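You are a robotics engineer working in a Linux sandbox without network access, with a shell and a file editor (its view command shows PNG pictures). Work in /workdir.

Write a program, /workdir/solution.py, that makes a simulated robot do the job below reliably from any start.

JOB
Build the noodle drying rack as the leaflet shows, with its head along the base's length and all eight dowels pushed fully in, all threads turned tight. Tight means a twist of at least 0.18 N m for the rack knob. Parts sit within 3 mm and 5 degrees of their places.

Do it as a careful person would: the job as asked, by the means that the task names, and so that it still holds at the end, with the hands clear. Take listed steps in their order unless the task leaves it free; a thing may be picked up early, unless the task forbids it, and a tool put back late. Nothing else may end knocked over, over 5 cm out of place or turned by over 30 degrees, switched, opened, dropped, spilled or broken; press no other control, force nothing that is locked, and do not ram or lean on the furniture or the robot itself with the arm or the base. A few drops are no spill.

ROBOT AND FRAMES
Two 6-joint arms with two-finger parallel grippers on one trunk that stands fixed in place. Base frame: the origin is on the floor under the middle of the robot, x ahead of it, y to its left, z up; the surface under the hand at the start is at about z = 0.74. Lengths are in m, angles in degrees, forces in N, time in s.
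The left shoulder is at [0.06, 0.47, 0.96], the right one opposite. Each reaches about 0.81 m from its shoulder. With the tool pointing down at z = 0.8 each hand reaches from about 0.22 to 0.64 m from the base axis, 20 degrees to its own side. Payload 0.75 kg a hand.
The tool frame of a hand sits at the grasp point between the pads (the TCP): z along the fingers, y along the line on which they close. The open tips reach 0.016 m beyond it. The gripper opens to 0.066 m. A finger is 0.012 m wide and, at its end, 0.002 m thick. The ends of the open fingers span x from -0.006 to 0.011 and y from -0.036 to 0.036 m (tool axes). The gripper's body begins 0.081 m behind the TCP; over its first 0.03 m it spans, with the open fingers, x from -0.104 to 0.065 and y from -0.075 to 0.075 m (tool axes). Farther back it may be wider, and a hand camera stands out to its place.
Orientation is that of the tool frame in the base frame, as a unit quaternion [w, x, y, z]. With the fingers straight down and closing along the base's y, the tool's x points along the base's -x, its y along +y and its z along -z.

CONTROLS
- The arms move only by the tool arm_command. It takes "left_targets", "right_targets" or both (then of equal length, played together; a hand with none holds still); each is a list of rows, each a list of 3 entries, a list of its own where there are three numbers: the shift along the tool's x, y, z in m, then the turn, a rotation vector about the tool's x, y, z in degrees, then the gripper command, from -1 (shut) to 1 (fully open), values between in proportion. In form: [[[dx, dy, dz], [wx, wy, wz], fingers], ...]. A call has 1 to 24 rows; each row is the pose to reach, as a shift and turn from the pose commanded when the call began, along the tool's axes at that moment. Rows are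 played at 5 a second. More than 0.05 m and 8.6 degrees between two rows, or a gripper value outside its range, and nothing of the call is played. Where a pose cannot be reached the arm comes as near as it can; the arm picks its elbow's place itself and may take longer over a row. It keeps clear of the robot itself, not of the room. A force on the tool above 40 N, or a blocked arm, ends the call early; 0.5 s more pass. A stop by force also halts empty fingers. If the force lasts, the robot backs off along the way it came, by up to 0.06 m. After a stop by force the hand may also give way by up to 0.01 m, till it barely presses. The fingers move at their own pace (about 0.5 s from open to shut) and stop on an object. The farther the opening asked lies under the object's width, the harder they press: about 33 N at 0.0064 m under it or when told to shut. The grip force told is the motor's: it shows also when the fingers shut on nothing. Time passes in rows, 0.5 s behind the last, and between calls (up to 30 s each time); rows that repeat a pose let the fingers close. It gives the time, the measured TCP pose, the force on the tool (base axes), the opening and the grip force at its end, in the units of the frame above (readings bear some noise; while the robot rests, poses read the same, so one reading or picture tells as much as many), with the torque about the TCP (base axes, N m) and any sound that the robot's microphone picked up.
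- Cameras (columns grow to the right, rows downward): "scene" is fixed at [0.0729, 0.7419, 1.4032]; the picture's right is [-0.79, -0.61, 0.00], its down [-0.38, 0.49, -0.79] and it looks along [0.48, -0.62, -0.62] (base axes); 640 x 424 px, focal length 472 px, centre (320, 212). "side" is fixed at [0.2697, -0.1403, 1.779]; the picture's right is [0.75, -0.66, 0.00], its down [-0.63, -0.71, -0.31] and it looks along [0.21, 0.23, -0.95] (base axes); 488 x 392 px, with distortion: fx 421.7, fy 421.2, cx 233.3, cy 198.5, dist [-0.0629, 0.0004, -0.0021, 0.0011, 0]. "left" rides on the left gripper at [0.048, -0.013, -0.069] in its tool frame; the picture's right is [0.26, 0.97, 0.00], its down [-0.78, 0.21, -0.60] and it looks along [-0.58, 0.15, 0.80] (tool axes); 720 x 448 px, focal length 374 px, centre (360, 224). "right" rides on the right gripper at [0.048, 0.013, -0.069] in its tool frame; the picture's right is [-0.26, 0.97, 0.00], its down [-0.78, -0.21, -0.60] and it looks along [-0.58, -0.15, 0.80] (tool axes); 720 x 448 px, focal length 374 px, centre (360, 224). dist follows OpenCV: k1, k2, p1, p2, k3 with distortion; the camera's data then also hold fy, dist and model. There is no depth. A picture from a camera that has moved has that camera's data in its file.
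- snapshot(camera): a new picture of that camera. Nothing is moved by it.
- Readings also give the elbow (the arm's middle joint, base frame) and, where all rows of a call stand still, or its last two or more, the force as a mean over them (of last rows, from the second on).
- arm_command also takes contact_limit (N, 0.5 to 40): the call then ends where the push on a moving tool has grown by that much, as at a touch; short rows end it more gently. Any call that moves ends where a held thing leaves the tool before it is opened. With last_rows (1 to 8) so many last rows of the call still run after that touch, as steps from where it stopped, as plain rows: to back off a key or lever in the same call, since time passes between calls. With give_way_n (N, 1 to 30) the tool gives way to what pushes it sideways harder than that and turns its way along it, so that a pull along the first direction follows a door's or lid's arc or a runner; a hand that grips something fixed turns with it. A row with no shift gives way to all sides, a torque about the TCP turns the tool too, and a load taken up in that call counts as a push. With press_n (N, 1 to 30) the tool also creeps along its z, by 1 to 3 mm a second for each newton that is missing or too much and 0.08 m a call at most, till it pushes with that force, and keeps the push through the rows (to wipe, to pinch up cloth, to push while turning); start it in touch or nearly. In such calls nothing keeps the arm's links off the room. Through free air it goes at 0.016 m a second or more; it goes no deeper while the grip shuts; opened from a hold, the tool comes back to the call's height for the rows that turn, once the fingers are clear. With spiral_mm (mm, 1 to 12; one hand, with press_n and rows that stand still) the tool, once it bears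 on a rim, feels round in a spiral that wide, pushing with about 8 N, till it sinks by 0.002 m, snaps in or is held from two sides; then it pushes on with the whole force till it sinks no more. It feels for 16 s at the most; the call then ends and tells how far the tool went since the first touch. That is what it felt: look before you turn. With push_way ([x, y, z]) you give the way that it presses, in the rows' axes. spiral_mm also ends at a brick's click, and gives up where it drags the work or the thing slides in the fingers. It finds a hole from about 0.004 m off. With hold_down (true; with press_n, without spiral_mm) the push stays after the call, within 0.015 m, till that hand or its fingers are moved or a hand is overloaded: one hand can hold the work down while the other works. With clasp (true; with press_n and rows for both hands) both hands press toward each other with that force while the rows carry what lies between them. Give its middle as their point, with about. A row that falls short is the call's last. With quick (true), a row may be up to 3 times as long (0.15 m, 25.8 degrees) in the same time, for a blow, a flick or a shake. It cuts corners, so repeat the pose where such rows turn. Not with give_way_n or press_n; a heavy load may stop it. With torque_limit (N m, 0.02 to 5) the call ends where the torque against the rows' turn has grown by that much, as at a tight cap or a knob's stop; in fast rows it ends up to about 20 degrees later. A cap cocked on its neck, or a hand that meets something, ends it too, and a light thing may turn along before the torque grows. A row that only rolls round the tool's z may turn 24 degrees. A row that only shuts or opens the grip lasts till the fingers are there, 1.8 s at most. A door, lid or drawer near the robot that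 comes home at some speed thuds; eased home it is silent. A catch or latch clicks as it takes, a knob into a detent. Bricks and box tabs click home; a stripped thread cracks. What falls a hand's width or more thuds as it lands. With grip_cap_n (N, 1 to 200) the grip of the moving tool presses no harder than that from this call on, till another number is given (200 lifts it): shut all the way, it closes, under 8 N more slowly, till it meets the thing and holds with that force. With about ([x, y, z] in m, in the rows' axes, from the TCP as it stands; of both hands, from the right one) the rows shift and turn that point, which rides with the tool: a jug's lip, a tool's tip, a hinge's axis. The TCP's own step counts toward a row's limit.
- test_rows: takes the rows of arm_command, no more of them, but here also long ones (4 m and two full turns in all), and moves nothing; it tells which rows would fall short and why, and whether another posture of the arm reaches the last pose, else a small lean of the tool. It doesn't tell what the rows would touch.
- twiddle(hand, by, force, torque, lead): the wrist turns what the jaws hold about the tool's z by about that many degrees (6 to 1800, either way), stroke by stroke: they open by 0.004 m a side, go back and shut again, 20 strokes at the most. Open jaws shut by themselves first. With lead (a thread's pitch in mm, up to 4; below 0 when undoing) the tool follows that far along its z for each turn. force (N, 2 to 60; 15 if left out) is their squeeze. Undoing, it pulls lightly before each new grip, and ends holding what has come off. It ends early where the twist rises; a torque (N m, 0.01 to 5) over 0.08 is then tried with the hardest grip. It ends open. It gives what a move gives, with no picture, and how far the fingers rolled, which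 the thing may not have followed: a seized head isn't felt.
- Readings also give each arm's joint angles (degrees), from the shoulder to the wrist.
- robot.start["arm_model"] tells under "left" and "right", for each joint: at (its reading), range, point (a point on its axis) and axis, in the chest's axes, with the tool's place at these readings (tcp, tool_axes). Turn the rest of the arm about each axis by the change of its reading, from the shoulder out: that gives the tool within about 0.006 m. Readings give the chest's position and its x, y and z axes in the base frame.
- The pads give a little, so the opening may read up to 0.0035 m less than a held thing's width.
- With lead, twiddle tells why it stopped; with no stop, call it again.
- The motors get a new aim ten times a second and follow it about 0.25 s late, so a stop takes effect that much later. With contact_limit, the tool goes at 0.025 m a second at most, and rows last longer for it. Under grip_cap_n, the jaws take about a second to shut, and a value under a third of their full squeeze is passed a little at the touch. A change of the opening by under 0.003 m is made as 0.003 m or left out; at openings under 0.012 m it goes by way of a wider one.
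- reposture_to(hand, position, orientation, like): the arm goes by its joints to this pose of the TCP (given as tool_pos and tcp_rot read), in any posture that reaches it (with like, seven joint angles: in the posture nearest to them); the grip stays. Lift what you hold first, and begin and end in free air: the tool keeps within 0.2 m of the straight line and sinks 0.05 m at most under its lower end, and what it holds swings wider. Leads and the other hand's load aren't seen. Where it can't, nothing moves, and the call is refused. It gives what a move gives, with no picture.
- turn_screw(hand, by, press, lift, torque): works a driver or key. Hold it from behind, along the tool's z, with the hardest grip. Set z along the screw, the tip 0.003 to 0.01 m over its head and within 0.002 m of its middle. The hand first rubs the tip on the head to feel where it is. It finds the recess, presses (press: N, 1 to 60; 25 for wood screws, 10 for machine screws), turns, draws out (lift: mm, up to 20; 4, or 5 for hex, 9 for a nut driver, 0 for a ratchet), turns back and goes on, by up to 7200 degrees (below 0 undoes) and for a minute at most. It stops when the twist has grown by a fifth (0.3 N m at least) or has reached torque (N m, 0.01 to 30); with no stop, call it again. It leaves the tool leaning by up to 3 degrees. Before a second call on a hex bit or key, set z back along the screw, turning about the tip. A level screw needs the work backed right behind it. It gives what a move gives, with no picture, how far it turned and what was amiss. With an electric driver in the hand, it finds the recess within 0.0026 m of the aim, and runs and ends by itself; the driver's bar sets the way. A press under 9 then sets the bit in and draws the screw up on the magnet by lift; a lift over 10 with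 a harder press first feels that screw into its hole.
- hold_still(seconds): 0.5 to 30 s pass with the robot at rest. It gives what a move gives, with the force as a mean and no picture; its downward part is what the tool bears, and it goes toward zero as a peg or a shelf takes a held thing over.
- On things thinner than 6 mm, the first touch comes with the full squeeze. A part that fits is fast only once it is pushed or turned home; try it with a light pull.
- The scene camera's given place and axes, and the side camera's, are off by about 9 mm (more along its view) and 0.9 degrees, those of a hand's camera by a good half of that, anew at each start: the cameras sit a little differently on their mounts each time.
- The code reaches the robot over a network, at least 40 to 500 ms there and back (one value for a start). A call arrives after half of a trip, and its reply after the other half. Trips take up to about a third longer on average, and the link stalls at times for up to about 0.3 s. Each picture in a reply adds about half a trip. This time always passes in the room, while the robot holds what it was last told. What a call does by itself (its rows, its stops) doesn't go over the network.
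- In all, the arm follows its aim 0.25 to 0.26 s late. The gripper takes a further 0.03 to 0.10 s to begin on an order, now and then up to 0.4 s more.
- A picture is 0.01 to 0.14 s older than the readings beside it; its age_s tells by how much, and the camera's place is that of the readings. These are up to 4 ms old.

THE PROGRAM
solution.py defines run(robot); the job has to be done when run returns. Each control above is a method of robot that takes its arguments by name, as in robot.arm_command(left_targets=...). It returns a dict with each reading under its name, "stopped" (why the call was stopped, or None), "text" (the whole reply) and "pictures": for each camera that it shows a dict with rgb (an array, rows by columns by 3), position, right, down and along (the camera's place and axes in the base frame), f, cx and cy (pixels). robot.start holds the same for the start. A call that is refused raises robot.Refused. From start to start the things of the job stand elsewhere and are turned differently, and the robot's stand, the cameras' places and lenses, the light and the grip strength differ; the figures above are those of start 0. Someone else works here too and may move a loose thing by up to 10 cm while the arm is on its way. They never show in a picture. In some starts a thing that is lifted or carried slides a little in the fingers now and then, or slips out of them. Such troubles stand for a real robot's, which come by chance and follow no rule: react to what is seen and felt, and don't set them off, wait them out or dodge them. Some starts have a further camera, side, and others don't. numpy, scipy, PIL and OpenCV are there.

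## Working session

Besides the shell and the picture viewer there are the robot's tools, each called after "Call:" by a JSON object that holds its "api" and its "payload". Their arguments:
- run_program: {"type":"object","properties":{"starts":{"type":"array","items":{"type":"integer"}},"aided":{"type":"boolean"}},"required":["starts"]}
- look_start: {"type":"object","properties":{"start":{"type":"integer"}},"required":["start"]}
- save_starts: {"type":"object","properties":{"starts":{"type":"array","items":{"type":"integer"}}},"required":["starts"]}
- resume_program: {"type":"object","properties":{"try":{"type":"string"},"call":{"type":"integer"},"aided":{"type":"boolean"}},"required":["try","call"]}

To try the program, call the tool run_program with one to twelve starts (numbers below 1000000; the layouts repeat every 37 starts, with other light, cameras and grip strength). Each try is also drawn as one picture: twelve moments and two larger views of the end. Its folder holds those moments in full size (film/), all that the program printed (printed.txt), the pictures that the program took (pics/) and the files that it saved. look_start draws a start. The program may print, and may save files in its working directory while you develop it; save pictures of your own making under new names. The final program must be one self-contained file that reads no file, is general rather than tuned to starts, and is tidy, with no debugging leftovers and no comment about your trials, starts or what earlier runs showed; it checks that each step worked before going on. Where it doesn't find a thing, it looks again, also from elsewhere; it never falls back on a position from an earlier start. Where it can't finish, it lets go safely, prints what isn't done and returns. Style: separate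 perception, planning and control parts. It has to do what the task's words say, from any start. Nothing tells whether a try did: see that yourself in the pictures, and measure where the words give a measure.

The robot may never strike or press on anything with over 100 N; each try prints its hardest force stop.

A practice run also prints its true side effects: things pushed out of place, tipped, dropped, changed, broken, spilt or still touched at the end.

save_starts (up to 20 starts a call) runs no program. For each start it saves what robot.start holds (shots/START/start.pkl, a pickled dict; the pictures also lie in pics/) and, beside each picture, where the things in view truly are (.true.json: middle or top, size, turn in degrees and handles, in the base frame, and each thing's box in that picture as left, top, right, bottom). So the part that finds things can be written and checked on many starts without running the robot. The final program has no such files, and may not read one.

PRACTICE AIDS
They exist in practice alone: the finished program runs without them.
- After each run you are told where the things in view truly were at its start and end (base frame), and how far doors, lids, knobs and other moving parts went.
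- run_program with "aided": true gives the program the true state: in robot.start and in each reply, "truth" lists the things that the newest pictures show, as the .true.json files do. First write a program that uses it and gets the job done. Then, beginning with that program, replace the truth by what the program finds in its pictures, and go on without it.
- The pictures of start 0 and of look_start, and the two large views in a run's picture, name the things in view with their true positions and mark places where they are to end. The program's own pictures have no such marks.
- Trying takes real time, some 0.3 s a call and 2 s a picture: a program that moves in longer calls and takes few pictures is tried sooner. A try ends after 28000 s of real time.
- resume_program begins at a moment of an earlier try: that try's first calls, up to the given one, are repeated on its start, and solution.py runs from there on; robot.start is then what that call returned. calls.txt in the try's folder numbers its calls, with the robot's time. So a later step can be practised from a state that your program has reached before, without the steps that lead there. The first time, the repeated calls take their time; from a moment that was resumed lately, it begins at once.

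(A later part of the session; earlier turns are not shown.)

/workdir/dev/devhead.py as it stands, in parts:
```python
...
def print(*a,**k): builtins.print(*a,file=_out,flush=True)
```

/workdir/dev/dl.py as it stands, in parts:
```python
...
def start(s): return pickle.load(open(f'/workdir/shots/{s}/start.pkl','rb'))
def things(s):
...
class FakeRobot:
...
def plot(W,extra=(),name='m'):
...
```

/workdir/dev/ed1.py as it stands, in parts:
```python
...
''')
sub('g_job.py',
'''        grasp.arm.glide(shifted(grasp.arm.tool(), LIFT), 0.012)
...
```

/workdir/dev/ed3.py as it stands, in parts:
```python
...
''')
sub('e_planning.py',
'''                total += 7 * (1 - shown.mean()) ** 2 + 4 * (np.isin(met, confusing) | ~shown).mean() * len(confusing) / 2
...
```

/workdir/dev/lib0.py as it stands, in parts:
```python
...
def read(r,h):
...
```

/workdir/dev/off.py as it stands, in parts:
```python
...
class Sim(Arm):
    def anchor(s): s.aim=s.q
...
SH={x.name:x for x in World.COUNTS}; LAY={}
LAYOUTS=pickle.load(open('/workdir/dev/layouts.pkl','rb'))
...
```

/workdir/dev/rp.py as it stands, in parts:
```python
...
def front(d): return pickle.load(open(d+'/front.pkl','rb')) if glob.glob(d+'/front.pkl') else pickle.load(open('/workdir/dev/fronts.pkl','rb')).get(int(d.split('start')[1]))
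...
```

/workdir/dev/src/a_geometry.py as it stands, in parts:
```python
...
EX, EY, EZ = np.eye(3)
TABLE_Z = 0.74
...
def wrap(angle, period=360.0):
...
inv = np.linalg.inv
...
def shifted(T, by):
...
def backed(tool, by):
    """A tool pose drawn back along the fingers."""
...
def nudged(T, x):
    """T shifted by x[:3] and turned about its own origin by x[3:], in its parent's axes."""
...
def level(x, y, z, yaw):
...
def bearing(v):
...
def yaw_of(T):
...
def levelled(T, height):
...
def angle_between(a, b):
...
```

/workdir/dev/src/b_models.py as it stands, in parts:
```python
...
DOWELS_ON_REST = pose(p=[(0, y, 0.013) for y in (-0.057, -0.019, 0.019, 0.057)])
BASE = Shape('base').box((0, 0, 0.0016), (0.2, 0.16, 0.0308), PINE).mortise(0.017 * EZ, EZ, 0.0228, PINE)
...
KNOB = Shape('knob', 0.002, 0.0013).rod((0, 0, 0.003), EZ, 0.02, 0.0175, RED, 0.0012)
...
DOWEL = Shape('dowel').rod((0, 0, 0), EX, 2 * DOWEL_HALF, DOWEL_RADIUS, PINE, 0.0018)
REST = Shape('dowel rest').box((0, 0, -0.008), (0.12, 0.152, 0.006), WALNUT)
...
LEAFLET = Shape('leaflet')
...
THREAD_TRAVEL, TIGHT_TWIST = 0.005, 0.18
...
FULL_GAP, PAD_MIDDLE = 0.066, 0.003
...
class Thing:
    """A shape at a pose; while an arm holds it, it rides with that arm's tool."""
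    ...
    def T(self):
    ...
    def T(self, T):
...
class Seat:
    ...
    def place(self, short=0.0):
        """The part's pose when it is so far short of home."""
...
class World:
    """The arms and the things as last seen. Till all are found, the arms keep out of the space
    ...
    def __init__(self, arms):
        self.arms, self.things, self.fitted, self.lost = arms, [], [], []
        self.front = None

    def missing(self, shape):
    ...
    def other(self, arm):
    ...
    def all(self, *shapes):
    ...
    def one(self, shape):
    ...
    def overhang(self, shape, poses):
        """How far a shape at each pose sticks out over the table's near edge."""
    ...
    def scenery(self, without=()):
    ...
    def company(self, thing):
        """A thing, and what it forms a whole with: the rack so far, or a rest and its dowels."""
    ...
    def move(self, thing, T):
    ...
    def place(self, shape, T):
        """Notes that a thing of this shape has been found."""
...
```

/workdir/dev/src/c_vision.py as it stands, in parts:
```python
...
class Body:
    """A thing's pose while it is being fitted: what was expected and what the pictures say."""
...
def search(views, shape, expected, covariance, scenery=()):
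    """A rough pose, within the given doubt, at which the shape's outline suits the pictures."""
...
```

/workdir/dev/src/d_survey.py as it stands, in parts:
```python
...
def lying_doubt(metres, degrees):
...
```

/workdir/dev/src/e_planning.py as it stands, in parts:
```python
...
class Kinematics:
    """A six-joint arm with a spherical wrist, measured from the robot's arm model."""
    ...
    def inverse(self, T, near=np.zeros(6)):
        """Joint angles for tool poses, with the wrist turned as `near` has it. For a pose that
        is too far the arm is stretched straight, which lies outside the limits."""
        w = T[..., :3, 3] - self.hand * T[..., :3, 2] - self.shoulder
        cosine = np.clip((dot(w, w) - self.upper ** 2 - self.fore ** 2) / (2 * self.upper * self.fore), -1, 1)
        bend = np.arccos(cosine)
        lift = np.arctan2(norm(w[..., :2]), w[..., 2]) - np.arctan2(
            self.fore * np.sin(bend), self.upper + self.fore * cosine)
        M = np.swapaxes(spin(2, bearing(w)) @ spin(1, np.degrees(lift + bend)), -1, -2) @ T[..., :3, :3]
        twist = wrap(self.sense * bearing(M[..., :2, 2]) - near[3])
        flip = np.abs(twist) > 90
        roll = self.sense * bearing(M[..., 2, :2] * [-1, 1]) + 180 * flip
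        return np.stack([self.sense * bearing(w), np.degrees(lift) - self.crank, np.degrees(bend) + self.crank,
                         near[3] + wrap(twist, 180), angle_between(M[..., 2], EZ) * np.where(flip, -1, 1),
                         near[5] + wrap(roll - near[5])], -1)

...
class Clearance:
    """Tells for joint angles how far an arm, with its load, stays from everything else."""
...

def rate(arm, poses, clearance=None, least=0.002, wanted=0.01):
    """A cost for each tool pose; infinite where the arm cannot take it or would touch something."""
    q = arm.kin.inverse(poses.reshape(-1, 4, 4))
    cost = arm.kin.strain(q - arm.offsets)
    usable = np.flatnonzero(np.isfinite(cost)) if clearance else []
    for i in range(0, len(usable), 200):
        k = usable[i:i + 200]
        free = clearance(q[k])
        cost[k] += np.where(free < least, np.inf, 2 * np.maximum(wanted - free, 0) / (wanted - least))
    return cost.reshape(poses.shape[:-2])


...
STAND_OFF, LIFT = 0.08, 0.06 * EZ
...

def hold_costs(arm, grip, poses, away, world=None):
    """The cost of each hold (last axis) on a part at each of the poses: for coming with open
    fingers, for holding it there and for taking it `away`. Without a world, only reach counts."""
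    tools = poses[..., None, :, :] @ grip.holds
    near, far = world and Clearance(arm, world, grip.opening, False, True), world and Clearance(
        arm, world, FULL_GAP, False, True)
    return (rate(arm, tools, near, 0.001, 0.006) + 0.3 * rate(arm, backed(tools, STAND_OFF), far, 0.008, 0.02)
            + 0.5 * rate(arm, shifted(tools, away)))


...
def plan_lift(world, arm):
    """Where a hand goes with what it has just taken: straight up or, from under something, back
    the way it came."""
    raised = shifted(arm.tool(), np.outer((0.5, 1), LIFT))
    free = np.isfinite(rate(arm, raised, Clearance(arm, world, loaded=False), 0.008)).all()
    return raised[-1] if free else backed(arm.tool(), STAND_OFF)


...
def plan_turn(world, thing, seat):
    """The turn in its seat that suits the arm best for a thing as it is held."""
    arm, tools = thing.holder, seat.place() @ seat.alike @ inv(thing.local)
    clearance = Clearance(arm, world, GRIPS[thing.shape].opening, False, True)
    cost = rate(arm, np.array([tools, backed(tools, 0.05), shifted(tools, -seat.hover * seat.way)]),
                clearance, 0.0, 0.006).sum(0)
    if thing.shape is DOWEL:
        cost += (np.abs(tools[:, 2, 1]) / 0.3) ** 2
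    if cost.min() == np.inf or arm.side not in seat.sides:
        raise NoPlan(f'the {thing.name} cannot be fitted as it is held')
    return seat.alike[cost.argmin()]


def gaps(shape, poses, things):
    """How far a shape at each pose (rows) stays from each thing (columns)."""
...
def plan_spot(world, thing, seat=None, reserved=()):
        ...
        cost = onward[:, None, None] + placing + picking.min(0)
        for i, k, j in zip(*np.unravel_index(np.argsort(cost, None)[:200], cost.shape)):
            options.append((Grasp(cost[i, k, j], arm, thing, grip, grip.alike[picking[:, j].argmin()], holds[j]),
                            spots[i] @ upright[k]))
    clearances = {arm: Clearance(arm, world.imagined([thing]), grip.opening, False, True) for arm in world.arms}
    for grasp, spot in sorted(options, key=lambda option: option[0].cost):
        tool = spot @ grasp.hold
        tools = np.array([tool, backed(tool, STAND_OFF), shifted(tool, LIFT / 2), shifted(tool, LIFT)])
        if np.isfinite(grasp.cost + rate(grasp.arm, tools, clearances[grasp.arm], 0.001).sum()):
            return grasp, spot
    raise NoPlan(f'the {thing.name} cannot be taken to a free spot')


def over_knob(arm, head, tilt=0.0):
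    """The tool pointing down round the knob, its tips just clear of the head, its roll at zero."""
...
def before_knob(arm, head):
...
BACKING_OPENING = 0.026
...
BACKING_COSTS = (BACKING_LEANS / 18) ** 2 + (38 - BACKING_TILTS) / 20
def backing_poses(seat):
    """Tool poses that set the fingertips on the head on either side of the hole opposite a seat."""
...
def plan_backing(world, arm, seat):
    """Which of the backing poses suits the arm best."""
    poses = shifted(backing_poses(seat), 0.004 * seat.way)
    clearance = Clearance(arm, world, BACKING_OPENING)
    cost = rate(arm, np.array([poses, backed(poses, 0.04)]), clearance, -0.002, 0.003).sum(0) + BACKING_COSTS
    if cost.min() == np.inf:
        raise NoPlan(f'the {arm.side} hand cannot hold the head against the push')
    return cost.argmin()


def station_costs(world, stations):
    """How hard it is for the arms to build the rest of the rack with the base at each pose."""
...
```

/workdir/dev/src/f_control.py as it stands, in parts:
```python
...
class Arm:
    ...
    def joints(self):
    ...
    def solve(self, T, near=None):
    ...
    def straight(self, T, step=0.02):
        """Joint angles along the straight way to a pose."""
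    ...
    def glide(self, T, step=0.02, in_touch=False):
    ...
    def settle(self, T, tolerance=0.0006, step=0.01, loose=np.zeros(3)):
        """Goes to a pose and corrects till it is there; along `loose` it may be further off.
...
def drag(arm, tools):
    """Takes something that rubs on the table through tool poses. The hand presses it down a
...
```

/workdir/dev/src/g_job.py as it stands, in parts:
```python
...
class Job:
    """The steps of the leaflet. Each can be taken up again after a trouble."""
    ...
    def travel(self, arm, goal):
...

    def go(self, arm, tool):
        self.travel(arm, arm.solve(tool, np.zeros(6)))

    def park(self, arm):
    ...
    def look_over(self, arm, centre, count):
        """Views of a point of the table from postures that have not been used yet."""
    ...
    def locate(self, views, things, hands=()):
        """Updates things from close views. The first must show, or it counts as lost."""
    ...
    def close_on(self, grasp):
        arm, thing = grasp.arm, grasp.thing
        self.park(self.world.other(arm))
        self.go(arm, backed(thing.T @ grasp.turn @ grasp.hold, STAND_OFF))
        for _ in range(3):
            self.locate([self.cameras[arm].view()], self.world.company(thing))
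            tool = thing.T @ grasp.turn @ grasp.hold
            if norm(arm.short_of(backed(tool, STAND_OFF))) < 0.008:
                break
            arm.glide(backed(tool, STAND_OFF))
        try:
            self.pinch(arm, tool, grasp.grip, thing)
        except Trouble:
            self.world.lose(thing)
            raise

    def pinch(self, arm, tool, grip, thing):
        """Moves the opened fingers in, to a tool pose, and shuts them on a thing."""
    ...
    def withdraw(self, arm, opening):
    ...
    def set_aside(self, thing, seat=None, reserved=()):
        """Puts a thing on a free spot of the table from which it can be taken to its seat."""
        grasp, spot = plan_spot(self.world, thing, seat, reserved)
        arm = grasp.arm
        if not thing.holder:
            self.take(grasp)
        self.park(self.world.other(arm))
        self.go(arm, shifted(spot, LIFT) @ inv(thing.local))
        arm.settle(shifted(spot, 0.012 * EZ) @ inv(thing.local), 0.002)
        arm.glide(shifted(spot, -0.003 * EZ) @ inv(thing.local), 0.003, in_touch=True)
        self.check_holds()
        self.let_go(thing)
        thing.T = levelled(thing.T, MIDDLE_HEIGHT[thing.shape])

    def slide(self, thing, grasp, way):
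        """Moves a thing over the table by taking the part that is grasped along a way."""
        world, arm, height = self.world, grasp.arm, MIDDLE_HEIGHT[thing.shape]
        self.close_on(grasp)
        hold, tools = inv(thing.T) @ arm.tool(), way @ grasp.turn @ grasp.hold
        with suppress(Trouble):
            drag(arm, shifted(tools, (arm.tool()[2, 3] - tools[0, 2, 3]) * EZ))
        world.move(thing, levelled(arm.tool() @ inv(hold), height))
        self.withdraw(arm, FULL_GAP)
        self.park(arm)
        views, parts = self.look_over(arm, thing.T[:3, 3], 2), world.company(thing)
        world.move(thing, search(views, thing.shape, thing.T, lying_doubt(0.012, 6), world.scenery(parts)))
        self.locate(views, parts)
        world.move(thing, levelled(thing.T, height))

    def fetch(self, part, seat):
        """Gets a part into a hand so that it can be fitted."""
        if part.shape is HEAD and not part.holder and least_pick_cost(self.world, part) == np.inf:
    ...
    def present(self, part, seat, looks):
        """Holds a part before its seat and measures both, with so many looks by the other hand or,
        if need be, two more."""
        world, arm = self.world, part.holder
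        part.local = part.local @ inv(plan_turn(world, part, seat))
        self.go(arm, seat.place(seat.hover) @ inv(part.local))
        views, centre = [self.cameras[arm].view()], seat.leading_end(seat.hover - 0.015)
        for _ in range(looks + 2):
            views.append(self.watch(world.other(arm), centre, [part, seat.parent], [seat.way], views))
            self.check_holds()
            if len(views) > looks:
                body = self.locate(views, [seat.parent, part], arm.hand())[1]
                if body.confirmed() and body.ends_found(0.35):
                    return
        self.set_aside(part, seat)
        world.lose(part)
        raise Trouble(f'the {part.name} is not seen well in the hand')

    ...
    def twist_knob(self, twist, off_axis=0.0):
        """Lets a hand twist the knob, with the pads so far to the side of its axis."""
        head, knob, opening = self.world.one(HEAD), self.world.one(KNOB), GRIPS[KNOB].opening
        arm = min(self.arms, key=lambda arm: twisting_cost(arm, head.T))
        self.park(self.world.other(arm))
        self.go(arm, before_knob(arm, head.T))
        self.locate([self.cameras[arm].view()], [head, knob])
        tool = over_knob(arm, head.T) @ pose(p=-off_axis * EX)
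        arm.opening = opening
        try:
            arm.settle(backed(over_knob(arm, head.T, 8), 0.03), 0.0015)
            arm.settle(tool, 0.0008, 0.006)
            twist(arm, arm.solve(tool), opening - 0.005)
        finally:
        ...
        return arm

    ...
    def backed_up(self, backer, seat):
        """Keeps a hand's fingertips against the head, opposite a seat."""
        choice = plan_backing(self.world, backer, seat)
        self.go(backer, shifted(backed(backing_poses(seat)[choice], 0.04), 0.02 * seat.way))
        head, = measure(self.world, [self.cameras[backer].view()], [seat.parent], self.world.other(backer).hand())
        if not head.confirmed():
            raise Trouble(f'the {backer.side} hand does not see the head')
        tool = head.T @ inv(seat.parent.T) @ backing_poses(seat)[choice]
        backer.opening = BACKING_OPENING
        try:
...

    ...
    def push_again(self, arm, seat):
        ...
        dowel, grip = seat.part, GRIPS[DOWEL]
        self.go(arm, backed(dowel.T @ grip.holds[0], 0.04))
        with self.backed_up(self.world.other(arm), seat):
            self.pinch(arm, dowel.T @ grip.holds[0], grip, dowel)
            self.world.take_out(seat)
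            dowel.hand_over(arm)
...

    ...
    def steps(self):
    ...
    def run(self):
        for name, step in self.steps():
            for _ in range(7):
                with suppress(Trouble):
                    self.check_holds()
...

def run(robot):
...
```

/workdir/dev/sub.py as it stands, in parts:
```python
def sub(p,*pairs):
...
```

```bash
cd /workdir/dev; cp -r src old/src_050; cat > ed51.py <<'EOF'
from sub import sub
sub('b_models.py',
"""        self.front = None
""",
"""        self.front, self.tried = None, []
""")
sub('e_planning.py',
"""        twist = wrap(self.sense * bearing(M[..., :2, 2]) - near[3])""",
"""        twist = wrap(self.sense * bearing(M[..., :2, 2]) - near[..., 3])""",
"""                         near[3] + wrap(twist, 180), angle_between(M[..., 2], EZ) * np.where(flip, -1, 1),
                         near[5] + wrap(roll - near[5])], -1)""",
"""                         near[..., 3] + wrap(twist, 180), angle_between(M[..., 2], EZ) * np.where(flip, -1, 1),
                         near[..., 5] + wrap(roll - near[..., 5])], -1)""",
'''def rate(arm, poses, clearance=None, least=0.002, wanted=0.01):
    """A cost for each tool pose; infinite where the arm cannot take it or would touch something."""
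    q = arm.kin.inverse(poses.reshape(-1, 4, 4))
''',
'''def rate(arm, poses, clearance=None, least=0.002, wanted=0.01, like=np.zeros(6)):
    """A cost for each tool pose; infinite where the arm cannot take it or would touch something.
    The wrist is turned as in the postures `like`, to or from which the arm is to move straight."""
    q = arm.kin.inverse(poses, like).reshape(-1, 6)
''',
'''def hold_costs(arm, grip, poses, away, world=None):''',
'''def misgivings(world, arm, tools):
    """A cost for grasps that the present step has tried more than once."""
    count = sum((np.abs(tools - T) < (0.12, 0.12, 0.12, 0.012)).all((-1, -2)) for by, T in world.tried if by is arm)
    return 3 * np.maximum(count - 1, 0)


def hold_costs(arm, grip, poses, away, world=None):''',
('''    near, far = world and Clearance(''','''            + 0.5 * rate(arm, shifted(tools, away)))
'''),
'''    near, far = (world and Clearance(arm, world, gap, False, True) for gap in (grip.opening, FULL_GAP))
    q = arm.kin.inverse(tools)
    return (rate(arm, tools, near, 0.001, 0.006) + 0.3 * rate(arm, backed(tools, STAND_OFF), far, 0.008, 0.02, q)
            + 0.5 * rate(arm, shifted(tools, away), like=q) + (misgivings(world, arm, tools) if world else 0))
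''',
"""Clearance(arm, world, loaded=False), 0.008)).all()""",
"""Clearance(arm, world, loaded=False), 0.008, like=arm.joints())).all()""",
"""                clearance, 0.0, 0.006).sum(0)""",
"""                clearance, 0.0, 0.006, arm.kin.inverse(tools)).sum(0)""",
"""        if np.isfinite(grasp.cost + rate(grasp.arm, tools, clearances[grasp.arm], 0.001).sum()):""",
"""        placing = rate(grasp.arm, tools, clearances[grasp.arm], 0.001, like=grasp.arm.kin.inverse(tool))
        if np.isfinite(grasp.cost + placing.sum()):""",
"""    clearance = Clearance(arm, world, BACKING_OPENING)
    cost = rate(arm, np.array([poses, backed(poses, 0.04)]), clearance, -0.002, 0.003).sum(0) + BACKING_COSTS""",
"""    clearance, q = Clearance(arm, world, BACKING_OPENING), arm.kin.inverse(poses)
    cost = rate(arm, np.array([poses, backed(poses, 0.04)]), clearance, -0.002, 0.003, q).sum(0) + BACKING_COSTS""")
sub('g_job.py',
'''    def go(self, arm, tool):
        self.travel(arm, arm.solve(tool, np.zeros(6)))
''',
'''    def go(self, arm, tool, then):
        """Travels to a pose, with the wrist turned as it suits the pose that is to come after it."""
        self.travel(arm, arm.solve(tool, arm.kin.inverse(then)))
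''',
"""        arm, thing = grasp.arm, grasp.thing
        self.park(self.world.other(arm))
        self.go(arm, backed(thing.T @ grasp.turn @ grasp.hold, STAND_OFF))
""",
"""        arm, thing, tool = grasp.arm, grasp.thing, grasp.thing.T @ grasp.turn @ grasp.hold
        self.world.tried.append((arm, tool))
        self.park(self.world.other(arm))
        self.go(arm, backed(tool, STAND_OFF), tool)
""",
"""        self.go(arm, shifted(spot, LIFT) @ inv(thing.local))
        arm.settle(shifted(spot, 0.012 * EZ) @ inv(thing.local), 0.002)
        arm.glide(shifted(spot, -0.003 * EZ) @ inv(thing.local), 0.003, in_touch=True)
""",
"""        tool = spot @ inv(thing.local)
        self.go(arm, shifted(tool, LIFT), tool)
        arm.settle(shifted(tool, 0.012 * EZ), 0.002)
        arm.glide(shifted(tool, -0.003 * EZ), 0.003, in_touch=True)
""",
("""        with suppress(Trouble):
            drag(""","""        world.move(thing, levelled(thing.T, height))
"""),
"""        try:
            drag(arm, shifted(tools, (arm.tool()[2, 3] - tools[0, 2, 3]) * EZ))
        finally:
            world.move(thing, levelled(arm.tool() @ inv(hold), height))
            self.withdraw(arm, FULL_GAP)
            self.park(arm)
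            views, parts = self.look_over(arm, thing.T[:3, 3], 2), world.company(thing)
            world.move(thing, search(views, thing.shape, thing.T, lying_doubt(0.012, 6), world.scenery(parts)))
            self.locate(views, parts)
            world.move(thing, levelled(thing.T, height))
""",
"""        self.go(arm, seat.place(seat.hover) @ inv(part.local))""",
"""        self.go(arm, seat.place(seat.hover) @ inv(part.local), seat.place() @ inv(part.local))""",
"""        self.go(arm, before_knob(arm, head.T))""",
"""        self.go(arm, before_knob(arm, head.T), over_knob(arm, head.T))""",
"""        self.go(backer, shifted(backed(backing_poses(seat)[choice], 0.04), 0.02 * seat.way))
""",
"""        tool = backing_poses(seat)[choice]
        self.go(backer, shifted(backed(tool, 0.04), 0.02 * seat.way), tool)
""",
"""        tool = head.T @ inv(seat.parent.T) @ backing_poses(seat)[choice]
""",
"""        tool = head.T @ inv(seat.parent.T) @ tool
""",
"""        choice = plan_backing(self.world, backer, seat)
        tool = backing_poses(seat)[choice]
""",
"""        tool = plan_backing(self.world, backer, seat)
""",
"""        self.go(arm, backed(dowel.T @ grip.holds[0], 0.04))
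        with self.backed_up(self.world.other(arm), seat):
            self.pinch(arm, dowel.T @ grip.holds[0], grip, dowel)
""",
"""        tool = dowel.T @ grip.holds[0]
        self.go(arm, backed(tool, 0.04), tool)
        with self.backed_up(self.world.other(arm), seat):
            self.pinch(arm, tool, grip, dowel)
""",
"""        for name, step in self.steps():
""",
"""        for name, step in self.steps():
            self.world.tried.clear()
""")
sub('e_planning.py',
'''    """Which of the backing poses suits the arm best."""''','''    """The backing pose that suits the arm best."""''',
"""    return cost.argmin()


def station_costs""","""    return backing_poses(seat)[cost.argmin()]


def station_costs""")
EOF
cat sub.py; python ed51.py; diff -r old/src_050 src | grep -v pycache; awk 'length>120{print FILENAME": "FNR}' src/*.py; grep -n "self.go(" src/g_job.py
```

```text
def sub(p,*pairs):
    p='/workdir/dev/src/'+p; s=open(p).read()
    for a,b in zip(pairs[::2],pairs[1::2]):
        if isinstance(a,tuple):
            i=s.index(a[0]); j=s.index(a[1],i) if a[1] else len(s); s=s[:i]+b+s[j:]
        else:
            assert s.count(a)==1,(a,s.count(a)); s=s.replace(a,b)
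    open(p,'w').write(s)
diff -r old/src_050/b_models.py src/b_models.py
299c299
<         self.front = None
---
>         self.front, self.tried = None, []
diff -r old/src_050/e_planning.py src/e_planning.py
44c44
<         twist = wrap(self.sense * bearing(M[..., :2, 2]) - near[3])
---
>         twist = wrap(self.sense * bearing(M[..., :2, 2]) - near[..., 3])
48,49c48,49
<                          near[3] + wrap(twist, 180), angle_between(M[..., 2], EZ) * np.where(flip, -1, 1),
<                          near[5] + wrap(roll - near[5])], -1)
---
>                          near[..., 3] + wrap(twist, 180), angle_between(M[..., 2], EZ) * np.where(flip, -1, 1),
>                          near[..., 5] + wrap(roll - near[..., 5])], -1)
133,135c133,136
< def rate(arm, poses, clearance=None, least=0.002, wanted=0.01):
<     """A cost for each tool pose; infinite where the arm cannot take it or would touch something."""
<     q = arm.kin.inverse(poses.reshape(-1, 4, 4))
---
> def rate(arm, poses, clearance=None, least=0.002, wanted=0.01, like=np.zeros(6)):
>     """A cost for each tool pose; infinite where the arm cannot take it or would touch something.
>     The wrist is turned as in the postures `like`, to or from which the arm is to move straight."""
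>     q = arm.kin.inverse(poses, like).reshape(-1, 6)
274a276,281
> def misgivings(world, arm, tools):
>     """A cost for grasps that the present step has tried more than once."""
>     count = sum((np.abs(tools - T) < (0.12, 0.12, 0.12, 0.012)).all((-1, -2)) for by, T in world.tried if by is arm)
>     return 3 * np.maximum(count - 1, 0)
> 
> 
279,281c286,289
<     near, far = world and Clearance(arm, world, grip.opening, False, True), world and Clearance(
<         arm, world, FULL_GAP, False, True)
<     return (rate(arm, tools, near, 0.001, 0.006) + 0.3 * rate(arm, backed(tools, STAND_OFF), far, 0.008, 0.02)
---
>     near, far = (world and Clearance(arm, world, gap, False, True) for gap in (grip.opening, FULL_GAP))
>     q = arm.kin.inverse(tools)
>     return (rate(arm, tools, near, 0.001, 0.006) + 0.3 * rate(arm, backed(tools, STAND_OFF), far, 0.008, 0.02, q)
>             + 0.5 * rate(arm, shifted(tools, away), like=q) + (misgivings(world, arm, tools) if world else 0))
319c327
<     free = np.isfinite(rate(arm, raised, Clearance(arm, world, loaded=False), 0.008)).all()
---
>     free = np.isfinite(rate(arm, raised, Clearance(arm, world, loaded=False), 0.008, like=arm.joints())).all()
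351c359
<                 clearance, 0.0, 0.006).sum(0)
---
>                 clearance, 0.0, 0.006, arm.kin.inverse(tools)).sum(0)
419c427,428
<         if np.isfinite(grasp.cost + rate(grasp.arm, tools, clearances[grasp.arm], 0.001).sum()):
---
>         placing = rate(grasp.arm, tools, clearances[grasp.arm], 0.001, like=grasp.arm.kin.inverse(tool))
>         if np.isfinite(grasp.cost + placing.sum()):
452c461
<     """Which of the backing poses suits the arm best."""
---
>     """The backing pose that suits the arm best."""
454,455c463,464
<     clearance = Clearance(arm, world, BACKING_OPENING)
<     cost = rate(arm, np.array([poses, backed(poses, 0.04)]), clearance, -0.002, 0.003).sum(0) + BACKING_COSTS
---
>     clearance, q = Clearance(arm, world, BACKING_OPENING), arm.kin.inverse(poses)
>     cost = rate(arm, np.array([poses, backed(poses, 0.04)]), clearance, -0.002, 0.003, q).sum(0) + BACKING_COSTS
458c467
<     return cost.argmin()
---
>     return backing_poses(seat)[cost.argmin()]
diff -r old/src_050/g_job.py src/g_job.py
25,26c25,27
<     def go(self, arm, tool):
<         self.travel(arm, arm.solve(tool, np.zeros(6)))
---
>     def go(self, arm, tool, then):
>         """Travels to a pose, with the wrist turned as it suits the pose that is to come after it."""
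>         self.travel(arm, arm.solve(tool, arm.kin.inverse(then)))
130c131,132
<         arm, thing = grasp.arm, grasp.thing
---
>         arm, thing, tool = grasp.arm, grasp.thing, grasp.thing.T @ grasp.turn @ grasp.hold
>         self.world.tried.append((arm, tool))
132c134
<         self.go(arm, backed(thing.T @ grasp.turn @ grasp.hold, STAND_OFF))
---
>         self.go(arm, backed(tool, STAND_OFF), tool)
198,200c200,203
<         self.go(arm, shifted(spot, LIFT) @ inv(thing.local))
<         arm.settle(shifted(spot, 0.012 * EZ) @ inv(thing.local), 0.002)
<         arm.glide(shifted(spot, -0.003 * EZ) @ inv(thing.local), 0.003, in_touch=True)
---
>         tool = spot @ inv(thing.local)
>         self.go(arm, shifted(tool, LIFT), tool)
>         arm.settle(shifted(tool, 0.012 * EZ), 0.002)
>         arm.glide(shifted(tool, -0.003 * EZ), 0.003, in_touch=True)
210c213
<         with suppress(Trouble):
---
>         try:
212,217c215,222
<         world.move(thing, levelled(arm.tool() @ inv(hold), height))
<         self.withdraw(arm, FULL_GAP)
<         self.park(arm)
<         views, parts = self.look_over(arm, thing.T[:3, 3], 2), world.company(thing)
<         world.move(thing, search(views, thing.shape, thing.T, lying_doubt(0.012, 6), world.scenery(parts)))
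<         self.locate(views, parts)
---
>         finally:
>             world.move(thing, levelled(arm.tool() @ inv(hold), height))
>             self.withdraw(arm, FULL_GAP)
>             self.park(arm)
>             views, parts = self.look_over(arm, thing.T[:3, 3], 2), world.company(thing)
>             world.move(thing, search(views, thing.shape, thing.T, lying_doubt(0.012, 6), world.scenery(parts)))
>             self.locate(views, parts)
>             world.move(thing, levelled(thing.T, height))
239c244
<         self.go(arm, seat.place(seat.hover) @ inv(part.local))
---
>         self.go(arm, seat.place(seat.hover) @ inv(part.local), seat.place() @ inv(part.local))
330c335
<         self.go(arm, before_knob(arm, head.T))
---
>         self.go(arm, before_knob(arm, head.T), over_knob(arm, head.T))
363,364c368,369
<         choice = plan_backing(self.world, backer, seat)
<         self.go(backer, shifted(backed(backing_poses(seat)[choice], 0.04), 0.02 * seat.way))
---
>         tool = plan_backing(self.world, backer, seat)
>         self.go(backer, shifted(backed(tool, 0.04), 0.02 * seat.way), tool)
368c373
<         tool = head.T @ inv(seat.parent.T) @ backing_poses(seat)[choice]
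---
>         tool = head.T @ inv(seat.parent.T) @ tool
407c412,413
<         self.go(arm, backed(dowel.T @ grip.holds[0], 0.04))
---
>         tool = dowel.T @ grip.holds[0]
>         self.go(arm, backed(tool, 0.04), tool)
409c415
<             self.pinch(arm, dowel.T @ grip.holds[0], grip, dowel)
---
>             self.pinch(arm, tool, grip, dowel)
486a493
>             self.world.tried.clear()
134:        self.go(arm, backed(tool, STAND_OFF), tool)
201:        self.go(arm, shifted(tool, LIFT), tool)
244:        self.go(arm, seat.place(seat.hover) @ inv(part.local), seat.place() @ inv(part.local))
335:        self.go(arm, before_knob(arm, head.T), over_knob(arm, head.T))
369:        self.go(backer, shifted(backed(tool, 0.04), 0.02 * seat.way), tool)
413:        self.go(arm, backed(tool, 0.04), tool)
```

```bash
cd /workdir/dev; export OMP_NUM_THREADS=1; python - <<'EOF'
from sub import sub
sub('g_job.py',
"""            world.move(thing, levelled(thing.T, height))
        world.move(thing, levelled(thing.T, height))
""","""            world.move(thing, levelled(thing.T, height))
""")
EOF
sed -n 206,226p src/g_job.py
cat > t71.py <<'EOF'
exec(open("/workdir/dev/off.py").read().split("if __name__")[0])
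rows=[]
for s in range(37):
    L=LAYOUTS[s]; W=World([]); W.things=[Thing(SH[n],T) for n,T in L]; W.front=FRONTS.get(s)
    big=[t for t in W.things if t.shape is not DOWEL]
    g=min(gaps(t.shape,t.T[None],[x for x in W.things if x is not t and not(t.shape is REST and x.shape is DOWEL)]).min() for t in big if t.shape is not LEAFLET)
    oh=max(W.overhang(t.shape,t.T) for t in big) if W.front is not None else np.nan
    print(s,f'gap {g*1000:.0f} overhang {oh*1000:.0f} front',W.front is not None and round(W.front[0,3],3),*[f'{t.name[:4]} {t.T[0,3]:.2f} {t.T[1,3]:.2f} {yaw_of(t.T):.0f} |' for t in sorted(big,key=lambda t:(t.name,t.T[1,3]))])
EOF
python t71.py
```

```text
        thing.T = levelled(thing.T, MIDDLE_HEIGHT[thing.shape])

    def slide(self, thing, grasp, way):
        """Moves a thing over the table by taking the part that is grasped along a way."""
        world, arm, height = self.world, grasp.arm, MIDDLE_HEIGHT[thing.shape]
        self.close_on(grasp)
        hold, tools = inv(thing.T) @ arm.tool(), way @ grasp.turn @ grasp.hold
        try:
            drag(arm, shifted(tools, (arm.tool()[2, 3] - tools[0, 2, 3]) * EZ))
        finally:
            world.move(thing, levelled(arm.tool() @ inv(hold), height))
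            self.withdraw(arm, FULL_GAP)
            self.park(arm)
            views, parts = self.look_over(arm, thing.T[:3, 3], 2), world.company(thing)
            world.move(thing, search(views, thing.shape, thing.T, lying_doubt(0.012, 6), world.scenery(parts)))
            self.locate(views, parts)
            world.move(thing, levelled(thing.T, height))

    def fetch(self, part, seat):
        """Gets a part into a hand so that it can be fitted."""
        if part.shape is HEAD and not part.holder and least_pick_cost(self.world, part) == np.inf:Traceback (most recent call last):
  File "/workdir/dev/t71.py", line 1, in <module>
    exec(open("/workdir/dev/off.py").read().split("if __name__")[0])
    ~~~~^^^^^^^^^^^^^^^^^^^^^^^^^^^^^^^^^^^^^^^^^^^^^^^^^^^^^^^^^^^^
  File "<string>", line 2, in <module>
  File "<string>", line 2, in <module>
  File "/workdir/dev/src/e_planning.py", line 290
    + 0.5 * rate(arm, shifted(tools, away)))
IndentationError: unexpected indent
```

```bash
cd /workdir/dev; export OMP_NUM_THREADS=1; python - <<'EOF'
from sub import sub
sub('e_planning.py',"""            + 0.5 * rate(arm, shifted(tools, away)))
""","")
EOF
sed -n 272,300p src/e_planning.py; python t71.py
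```

```text
STAND_OFF, LIFT = 0.08, 0.06 * EZ
Grasp = namedtuple('Grasp', 'cost arm thing grip turn hold')


def misgivings(world, arm, tools):
    """A cost for grasps that the present step has tried more than once."""
    count = sum((np.abs(tools - T) < (0.12, 0.12, 0.12, 0.012)).all((-1, -2)) for by, T in world.tried if by is arm)
    return 3 * np.maximum(count - 1, 0)


def hold_costs(arm, grip, poses, away, world=None):
    """The cost of each hold (last axis) on a part at each of the poses: for coming with open
    fingers, for holding it there and for taking it `away`. Without a world, only reach counts."""
    tools = poses[..., None, :, :] @ grip.holds
    near, far = (world and Clearance(arm, world, gap, False, True) for gap in (grip.opening, FULL_GAP))
    q = arm.kin.inverse(tools)
    return (rate(arm, tools, near, 0.001, 0.006) + 0.3 * rate(arm, backed(tools, STAND_OFF), far, 0.008, 0.02, q)
            + 0.5 * rate(arm, shifted(tools, away), like=q) + (misgivings(world, arm, tools) if world else 0))


def pick_costs(arm, thing, world, grips=GRIPS):
    """The cost of each of a thing's turns (rows) with each hold (columns)."""
    grip = grips[thing.shape]
    rolled = angle_between(grip.alike[:, :3, 2], EZ) / 40 if thing.shape is DOWEL else np.zeros(len(grip.alike))
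    return hold_costs(arm, grip, thing.T @ grip.alike, LIFT, world) + grip.costs + rolled[:, None] ** 2


def least_pick_cost(world, thing):
    return min(pick_costs(arm, thing, world).min() for arm in world.arms)
0 gap 19 overhang nan front False base 0.48 0.09 -73 | dowe 0.61 -0.22 -60 | dowe 0.51 0.34 -88 | head 0.37 -0.19 94 | knob 0.31 0.09 6 | leaf 0.67 0.09 0 | post 0.40 0.37 -90 |
1 gap 17 overhang -37 front 0.27 base 0.55 0.03 -125 | dowe 0.61 -0.27 -103 | dowe 0.53 0.31 -86 | head 0.38 -0.25 105 | knob 0.34 -0.10 28 | leaf 0.69 0.03 0 | post 0.34 0.14 -85 |
2 gap 32 overhang nan front False base 0.46 -0.06 -175 | dowe 0.49 -0.29 -100 | dowe 0.58 0.26 -97 | head 0.33 -0.30 104 | knob 0.36 0.11 171 | leaf 0.61 -0.08 6 | post 0.32 0.31 -108 |
3 gap 17 overhang nan front False base 0.50 0.04 38 | dowe 0.55 -0.27 -118 | dowe 0.57 0.37 -84 | head 0.35 -0.23 -82 | knob 0.28 -0.02 -73 | leaf 0.64 0.04 0 | post 0.44 0.38 -83 |
4 gap 33 overhang -76 front 0.218 base 0.52 0.00 123 | dowe 0.49 -0.28 -84 | dowe 0.50 0.35 -120 | head 0.33 -0.27 94 | knob 0.32 0.00 169 | leaf 0.69 0.11 -1 | post 0.34 0.26 -99 |
5 gap 18 overhang -53 front 0.262 base 0.58 -0.05 72 | dowe 0.57 -0.33 -88 | dowe 0.55 0.33 -108 | head 0.42 -0.20 87 | knob 0.34 0.00 -22 | leaf 0.71 -0.05 0 | post 0.35 0.21 -98 |
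6 gap 17 overhang -45 front 0.226 base 0.47 -0.01 148 | dowe 0.53 -0.26 -88 | dowe 0.49 0.30 -60 | head 0.33 -0.27 90 | knob 0.43 0.15 132 | leaf 0.63 -0.01 0 | post 0.29 0.23 -97 |
7 gap 17 overhang -80 front 0.222 base 0.46 0.05 85 | dowe 0.57 -0.27 -105 | dowe 0.56 0.28 -62 | head 0.34 -0.22 -99 | knob 0.63 0.09 -134 | leaf 0.67 0.05 0 | post 0.40 0.35 -107 |
8 gap 27 overhang -25 front 0.23 base 0.50 -0.04 140 | dowe 0.53 -0.33 -105 | dowe 0.63 0.28 -106 | head 0.35 -0.38 76 | knob 0.33 -0.20 63 | leaf 0.69 -0.04 0 | post 0.29 0.27 -77 |
9 gap 18 overhang -71 front 0.278 base 0.47 0.03 -12 | dowe 0.54 -0.23 -100 | dowe 0.51 0.32 -104 | head 0.39 -0.29 90 | knob 0.62 0.17 130 | leaf 0.67 0.03 0 | post 0.37 0.36 -94 |
10 gap 17 overhang -108 front 0.266 base 0.56 -0.04 106 | dowe 0.54 -0.42 -76 | dowe 0.55 0.21 -89 | head 0.40 -0.33 91 | knob 0.49 -0.26 -158 | leaf 0.68 -0.04 0 | post 0.42 0.23 -89 |
11 gap 17 overhang -24 front 0.27 base 0.56 0.00 -84 | dowe 0.55 -0.32 -95 | dowe 0.51 0.24 -103 | head 0.39 -0.19 -114 | knob 0.32 -0.04 -122 | leaf 0.67 0.00 0 | post 0.35 0.21 -104 |
12 gap 17 overhang -64 front 0.274 base 0.59 0.07 89 | dowe 0.55 -0.20 -118 | dowe 0.54 0.33 -89 | head 0.38 -0.16 -96 | knob 0.36 0.03 -67 | leaf 0.69 0.07 0 | post 0.40 0.24 -94 |
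13 gap 18 overhang -44 front 0.23 base 0.44 -0.04 -87 | dowe 0.51 -0.31 -85 | dowe 0.45 0.32 -108 | head 0.32 -0.37 -98 | knob 0.59 0.01 81 | leaf 0.63 -0.04 0 | post 0.30 0.22 -84 |
14 gap 20 overhang -53 front 0.278 base 0.48 0.01 21 | dowe 0.61 -0.26 -95 | dowe 0.52 0.34 -96 | head 0.42 -0.29 -89 | knob 0.58 0.17 -94 | leaf 0.70 0.01 0 | post 0.35 0.26 -94 |
15 gap 18 overhang -41 front 0.322 base 0.57 0.03 130 | dowe 0.61 -0.27 -120 | dowe 0.61 0.35 -73 | head 0.41 -0.25 79 | knob 0.40 0.14 20 | leaf 0.72 0.03 0 | post 0.39 0.31 -102 |
16 gap 22 overhang -17 front 0.282 base 0.47 -0.06 52 | dowe 0.58 -0.35 -88 | dowe 0.61 0.26 -68 | head 0.39 -0.33 -69 | knob 0.40 0.11 -120 | leaf 0.66 -0.06 0 | post 0.32 0.24 -94 |
17 gap 23 overhang -77 front 0.23 base 0.49 -0.05 96 | dowe 0.51 -0.34 -58 | dowe 0.50 0.18 -60 | head 0.35 -0.33 81 | knob 0.33 -0.16 27 | leaf 0.61 -0.05 0 | post 0.36 0.21 -84 |
18 gap 17 overhang -61 front 0.238 base 0.52 -0.04 65 | dowe 0.51 -0.33 -97 | dowe 0.55 0.22 -102 | head 0.33 -0.29 -89 | knob 0.34 0.02 -77 | leaf 0.65 -0.04 0 | post 0.32 0.20 -87 |
19 gap 22 overhang -39 front 0.238 base 0.50 0.06 152 | dowe 0.50 -0.31 -67 | dowe 0.61 0.30 -73 | head 0.34 -0.25 77 | knob 0.54 -0.12 63 | leaf 0.72 0.06 0 | post 0.30 0.27 -92 |
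20 gap 17 overhang -71 front 0.234 base 0.54 -0.06 179 | dowe 0.57 -0.34 -63 | dowe 0.54 0.21 -82 | head 0.36 -0.08 -91 | knob 0.43 -0.26 -18 | leaf 0.66 -0.06 0 | post 0.33 0.21 -84 |
21 gap 17 overhang -26 front 0.278 base 0.49 0.03 -92 | dowe 0.63 -0.30 -89 | dowe 0.55 0.27 -83 | head 0.36 -0.30 109 | knob 0.35 -0.04 -94 | leaf 0.66 0.03 0 | post 0.35 0.24 -89 |
22 gap 21 overhang -35 front 0.234 base 0.43 -0.07 -141 | dowe 0.48 -0.38 -107 | dowe 0.59 0.24 -114 | head 0.32 -0.35 98 | knob 0.37 0.26 168 | leaf 0.61 -0.07 0 | post 0.30 0.23 -84 |
23 gap 17 overhang -20 front 0.234 base 0.54 0.04 76 | dowe 0.53 -0.20 -90 | dowe 0.53 0.28 -99 | head 0.30 -0.27 97 | knob 0.37 0.10 120 | leaf 0.66 0.04 0 | post 0.33 0.27 -102 |
24 gap 17 overhang -52 front 0.23 base 0.40 -0.03 84 | dowe 0.36 -0.27 -90 | dowe 0.53 0.29 -95 | head 0.60 -0.03 -79 | knob 0.32 0.14 125 | leaf 0.67 -0.03 0 | post 0.31 0.31 -102 |
25 gap 22 overhang nan front False base 0.51 -0.09 -158 | dowe 0.56 -0.35 -87 | dowe 0.61 0.22 -108 | head 0.38 -0.48 106 | knob 0.32 0.10 90 | leaf 0.66 -0.09 0 | post 0.45 0.18 -108 |
26 gap 17 overhang nan front False base 0.50 0.05 -23 | dowe 0.51 -0.21 -82 | dowe 0.56 0.32 -67 | head 0.33 -0.21 -104 | knob 0.30 -0.02 -6 | leaf 0.65 0.05 0 | post 0.32 0.32 -107 |
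27 gap 24 overhang nan front False base 0.53 -0.07 86 | dowe 0.61 -0.36 -116 | dowe 0.54 0.19 -86 | head 0.34 -0.26 84 | knob 0.49 -0.21 80 | leaf 0.66 -0.07 0 | post 0.39 0.24 -73 |
28 gap 21 overhang nan front False base 0.49 0.02 96 | dowe 0.51 -0.30 -105 | dowe 0.45 0.33 -94 | head 0.33 -0.31 -81 | knob 0.36 -0.14 -115 | leaf 0.61 0.02 0 | post 0.33 0.22 -88 |
29 gap 20 overhang nan front False base 0.43 0.00 172 | dowe 0.51 -0.27 -76 | dowe 0.46 0.27 -106 | head 0.34 -0.39 -103 | knob 0.51 -0.13 -109 | leaf 0.61 0.00 0 | post 0.33 0.31 -94 |
30 gap 19 overhang nan front False base 0.59 -0.03 -91 | dowe 0.59 -0.27 -104 | dowe 0.54 0.24 -92 | head 0.37 -0.35 -111 | knob 0.41 -0.08 17 | leaf 0.69 -0.03 0 | post 0.32 0.13 -89 |
31 gap 18 overhang nan front False base 0.52 0.03 -171 | dowe 0.56 -0.34 -119 | dowe 0.53 0.23 -85 | head 0.35 -0.25 -64 | knob 0.32 0.20 104 | leaf 0.65 0.03 0 | post 0.38 0.22 -90 |
32 gap 17 overhang nan front False base 0.54 0.03 -3 | dowe 0.54 -0.25 -97 | dowe 0.53 0.31 -116 | head 0.38 -0.21 95 | knob 0.31 0.23 -45 | leaf 0.66 0.03 0 | post 0.37 0.23 -89 |
33 gap 17 overhang nan front False base 0.58 0.12 87 | dowe 0.54 -0.20 -101 | dowe 0.55 0.34 -60 | head 0.34 -0.18 -80 | knob 0.59 -0.08 114 | leaf 0.69 0.12 0 | post 0.35 0.21 -96 |
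34 gap 23 overhang nan front False base 0.46 -0.01 -55 | dowe 0.52 -0.31 -98 | dowe 0.53 0.29 -81 | head 0.29 -0.08 -90 | knob 0.31 0.23 113 | leaf 0.61 -0.01 0 | post 0.37 0.31 -88 |
35 gap 35 overhang nan front False base 0.40 0.06 2 | dowe 0.48 -0.28 -103 | dowe 0.45 0.28 -81 | head 0.32 -0.17 98 | knob 0.46 -0.12 58 | leaf 0.66 0.02 8 | post 0.29 0.30 -88 |
36 gap 28 overhang nan front False base 0.51 -0.07 111 | dowe 0.52 -0.41 -92 | dowe 0.50 0.19 -124 | head 0.35 -0.38 97 | knob 0.31 -0.01 -154 | leaf 0.65 -0.14 4 | post 0.34 0.21 -81 |
```

```bash
cd /workdir/dev; export OMP_NUM_THREADS=1; cat > off2.py <<'EOF'
# offline planner on mixed layouts (seed >= 1000) or jittered known ones (seed < 1000), with retries
exec(open("/workdir/dev/off.py").read().split("if __name__")[0])
Sim.aim_for=lambda s,q,*a:q-s.offsets
def make(seed):
    rnd=np.random.default_rng(seed); s=seed%37
    def of(k,name): return [T for n,T in LAYOUTS[k] if n==name]
    def xmean(k): return np.mean([T[0,3] for n,T in LAYOUTS[k] if n in('post','dowel rest','leaflet','base')])
    front=FRONTS.get(s,level(np.clip(xmean(s)-.265,.22,.32),0,TABLE_Z,0))
    if seed<1000:
        G=nudged(np.eye(4),np.r_[rnd.normal(size=2)*.003,0,0,0,rnd.normal()*.4])
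        return [Thing(SH[n],G@T) for n,T in LAYOUTS[s]],front
    W=World([]); W.front=front
    for _ in range(200):
        W.things=[Thing(LEAFLET,of(s,'leaflet')[0])]
        for name,side in(('base',0),('dowel rest',0),('dowel rest',1),('head',0),('post',0),('knob',0)):
            for _ in range(40):
                k=s if name=='base' else rnd.integers(37)
                T=sorted(of(k,name),key=lambda T:T[1,3])[side]
                T=nudged(T,np.r_[rnd.uniform(-.02,.02,2)+(.7*(xmean(s)-xmean(k)),0),0,0,0,rnd.uniform(-1,1)*(180 if name in('base','knob') else 8)])
                if gaps(SH[name],T[None],W.things).min()>.017 and W.overhang(SH[name],T)<-.015 and T[0,3]<.635 and T[0,3]>.28: break
            else: break
            W.things.append(Thing(SH[name],T))
        else:
            return W.things+[Thing(DOWEL,r.T@p) for r in W.all(REST) for p in DOWELS_ON_REST],front
def offline(seed):
    global search,Arm,measure,stand_out,press_between,screw_down,screw_tight,wiggle,N,print
    st=start(seed%37); Arm=Sim; J=Job(FakeRobot(st)); W=J.world; N=[0,0]; log=[]; rnd=np.random.default_rng([seed,1])
    for a in J.arms:
        a.q=np.array(st[a.side+'_joint angles'])[Kinematics.USED]; a.g=FULL_GAP; a.anchor(); a.offsets=rnd.normal(size=6)*1.2
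        J.cameras[a].view=lambda a=a:Thing(KNOB,a.tool())
    W.things,W.front=make(seed); W.fitted.append(W.one(BASE))
    def measure(world,views,things,hands=()):
        B=[Body(t.shape,t.T,np.eye(6)) for t in things]
        for b in B: b.matched=b.shown=50
        return B
    press_between=lambda a,b,way,travel,most:a.glide(shifted(a.tool(),way*travel)) or True; stand_out=lambda *a:0; wiggle=lambda *a:0
    def search(v,sh,T,*a):
        return nudged(T,rnd.normal(size=6)*(.006,.006,0,0,0,3)-(0,0,0,0,0,LAG[0]))
    screw_down=screw_tight=lambda *a:0
    J.survey=J.park_all; ins=J.inspect; LAG=[0]
    J.find_all=lambda:W.lost.clear()
    J.inspect=lambda seat,part,v:(-THREAD_TRAVEL,0) if part in W.fitted else ins(seat,part,v)
    sa,sl,tk=J.set_aside,J.slide,J.take
    J.set_aside=lambda t,*a:(log.append('aside:'+t.name),sa(t,*a))
    def slide(t,g,w):
        LAG[0]=np.clip(wrap(yaw_of(w[-1]@g.turn@g.hold)-yaw_of(w[0]@g.turn@g.hold)),-6,6)*(t.shape is BASE)
        sl(t,g,w); log.append(f'slide{t.name[0]}{g.arm.side[0].upper()}({w[-1,0,3]:.2f},{w[-1,1,3]:.2f},{wrap(yaw_of(t.T),180):.0f})')
    J.slide=slide
    J.take=lambda g:(log.append(f'{g.thing.name[0]}{g.arm.side[0].upper()}{g.cost:.0f}'),tk(g))
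    import builtins
    def print(*a):
        t=' '.join(map(str,a))
        if not t.startswith('The rack'):
            log.append(f'<<{t}>>' if not log or log[-1].strip('+')!=f'<<{t}>>' else log.pop()+'+')
            if len(sys.argv)==2 and not DONE:
                tb=sys.exc_info()[2]; ex=[]; DONE.append(1)
                while tb:
                    f=tb.tb_frame; builtins.print(f.f_code.co_name,tb.tb_lineno,end=' > '); tb=tb.tb_next
                    if f.f_code.co_name=='plan_route': L=f.f_locals; ex=[(L['arm'],L['goal'])]; builtins.print(L['start'],L['goal'],L['ends'])
                plot(W,ex)
    DONE=[]; t0=time.time()
    try: J.run()
    except Exception: log.append('CRASH '+traceback.format_exc())
    print=builtins.print
    print(seed,*log,N,f'{time.time()-t0:.0f}s',flush=True)
    return J
if __name__=='__main__':
    for s in map(int,sys.argv[1:]): offline(s)
EOF
(python off2.py 13 50 87 $(seq 1000 1005) > o_a.txt 2>&1 &
python off2.py 124 161 $(seq 1006 1012) > o_b.txt 2>&1; wait); cat o_a.txt o_b.txt | cut -c1-400
```

```text
13 pL1 slidebR(0.38,-0.11,29) hR1 kL5 dL1 dL0 dL1 dL0 dR0 dR1 dR1 dR0 [238, 2761] 10s
50 pL1 slidebR(0.38,-0.11,29) hR1 kL3 dL1 dL1 dL1 dL0 dR1 dR1 dR0 dR0 [237, 2632] 11s
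87 pL1 slidebR(0.38,-0.11,25) hR1 kL4 dL1 dL0 dL1 dL0 dR0 dR1 dR1 dR0 [238, 2668] 11s
1000 pL1 aside:knob kL1 slidebR(0.38,-0.07,1) hR1 kL1 dL1 dL0 dL1 dL1 dR1 dR1 dR1 dR0 [251, 2841] 10s
1001 pL2 aside:head hR1 slidebR(0.36,-0.07,32) hR1 kL1 dL1 dL1 dL1 dL0 dR1 dR1 dR1 dR0 [250, 2805] 12s
1002 pL1 aside:knob kR0 slidebR(0.38,-0.07,-3) hR1 kR1 dL1 dL0 dL1 dL0 dR1 dR1 dR0 dR0 [250, 2845] 11s
1003 pL1 slidebL(0.37,0.11,-34) hL1 kL1 dL1 dL1 dL1 dL0 dR1 dR1 dR1 dR0 [236, 2648] 10s
1004 pL1 slidebR(0.37,-0.07,-5) hR1 kL1 dL1 dL0 dL1 dL0 dR1 dR0 dR1 dR0 [237, 2647] 11s
1005 pL1 aside:head hR1 slidebR(0.37,-0.11,27) hR1 kR0 dL1 dL1 dL1 dL0 dR1 dR0 dR1 dR0 [250, 2894] 10s
124 pL1 slidebR(0.38,-0.13,28) hR1 kL4 dL1 dL1 dL1 dL0 dR1 dR0 dR1 dR0 [237, 2780] 10s
161 pL1 slidebR(0.38,-0.11,34) hR1 kL3 dL1 dL0 dL1 dL0 dR0 dR1 dR1 dR0 [238, 2733] 10s
1006 pL1 aside:head hR1 slidebL(0.35,-0.08,13) hR1 kR2 dL1 dL0 dL1 dL0 dR1 dR0 dR1 dR2 [253, 2961] 11s
1007 pL1 aside:head hR1 aside:knob kR1 slidebR(0.36,-0.07,28) hR1 kR1 dL1 dL1 dL1 dL0 dR1 dR1 dR0 dR0 [259, 3021] 10s
1008 pL1 aside:head hR1 slidebL(0.40,-0.07,21) hR1 kL1 dL1 dL1 dL1 dL0 dR1 dR1 dR0 dR0 [254, 2921] 10s
1009 pL1 aside:head hR1 slidebR(0.37,-0.07,-1) hR1 kL1 dL1 dL1 dL0 dL0 dR1 dR0 dR1 dR0 [251, 2824] 12s
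1010 pL2 aside:head hR1 aside:knob kR1 slidebR(0.39,-0.05,-46) slidebR(0.38,-0.06,-6) hR1 kR1 dL1 dL1 dL1 dL1 dR1 dR1 dR1 dR0 [275, 3221] 15s
1011 pL1 aside:head hR1 aside:knob kL0 slidebL(0.40,-0.10,21) hR1 kR1 dL1 dL0 dL1 dL0 dR1 dR0 dR1 dR0 [261, 3008] 11s
1012 pL1 slidebL(0.37,-0.07,2) hR1 kL1 dL1 dL1 dL1 dL0 dR1 dR0 dR1 dR1 [238, 2823] 10s
```

```bash
cd /workdir/dev; export OMP_NUM_THREADS=1; cat > many.sh <<'EOF'
# many.sh out seeds...
out=$1; shift; export OMP_NUM_THREADS=1
echo "$@" | xargs -n 10 -P 2 python off2.py > $out 2>&1
EOF
sh many.sh o_1.txt $(seq 0 110) $(seq 1013 1260); wc -l o_1.txt; grep "<<\|CRASH" o_1.txt | cut -c1-420
```

```text
Still running in the background as job /tmp/bash_jobs.1000/5b23aa12a531 (pid 14582).
```

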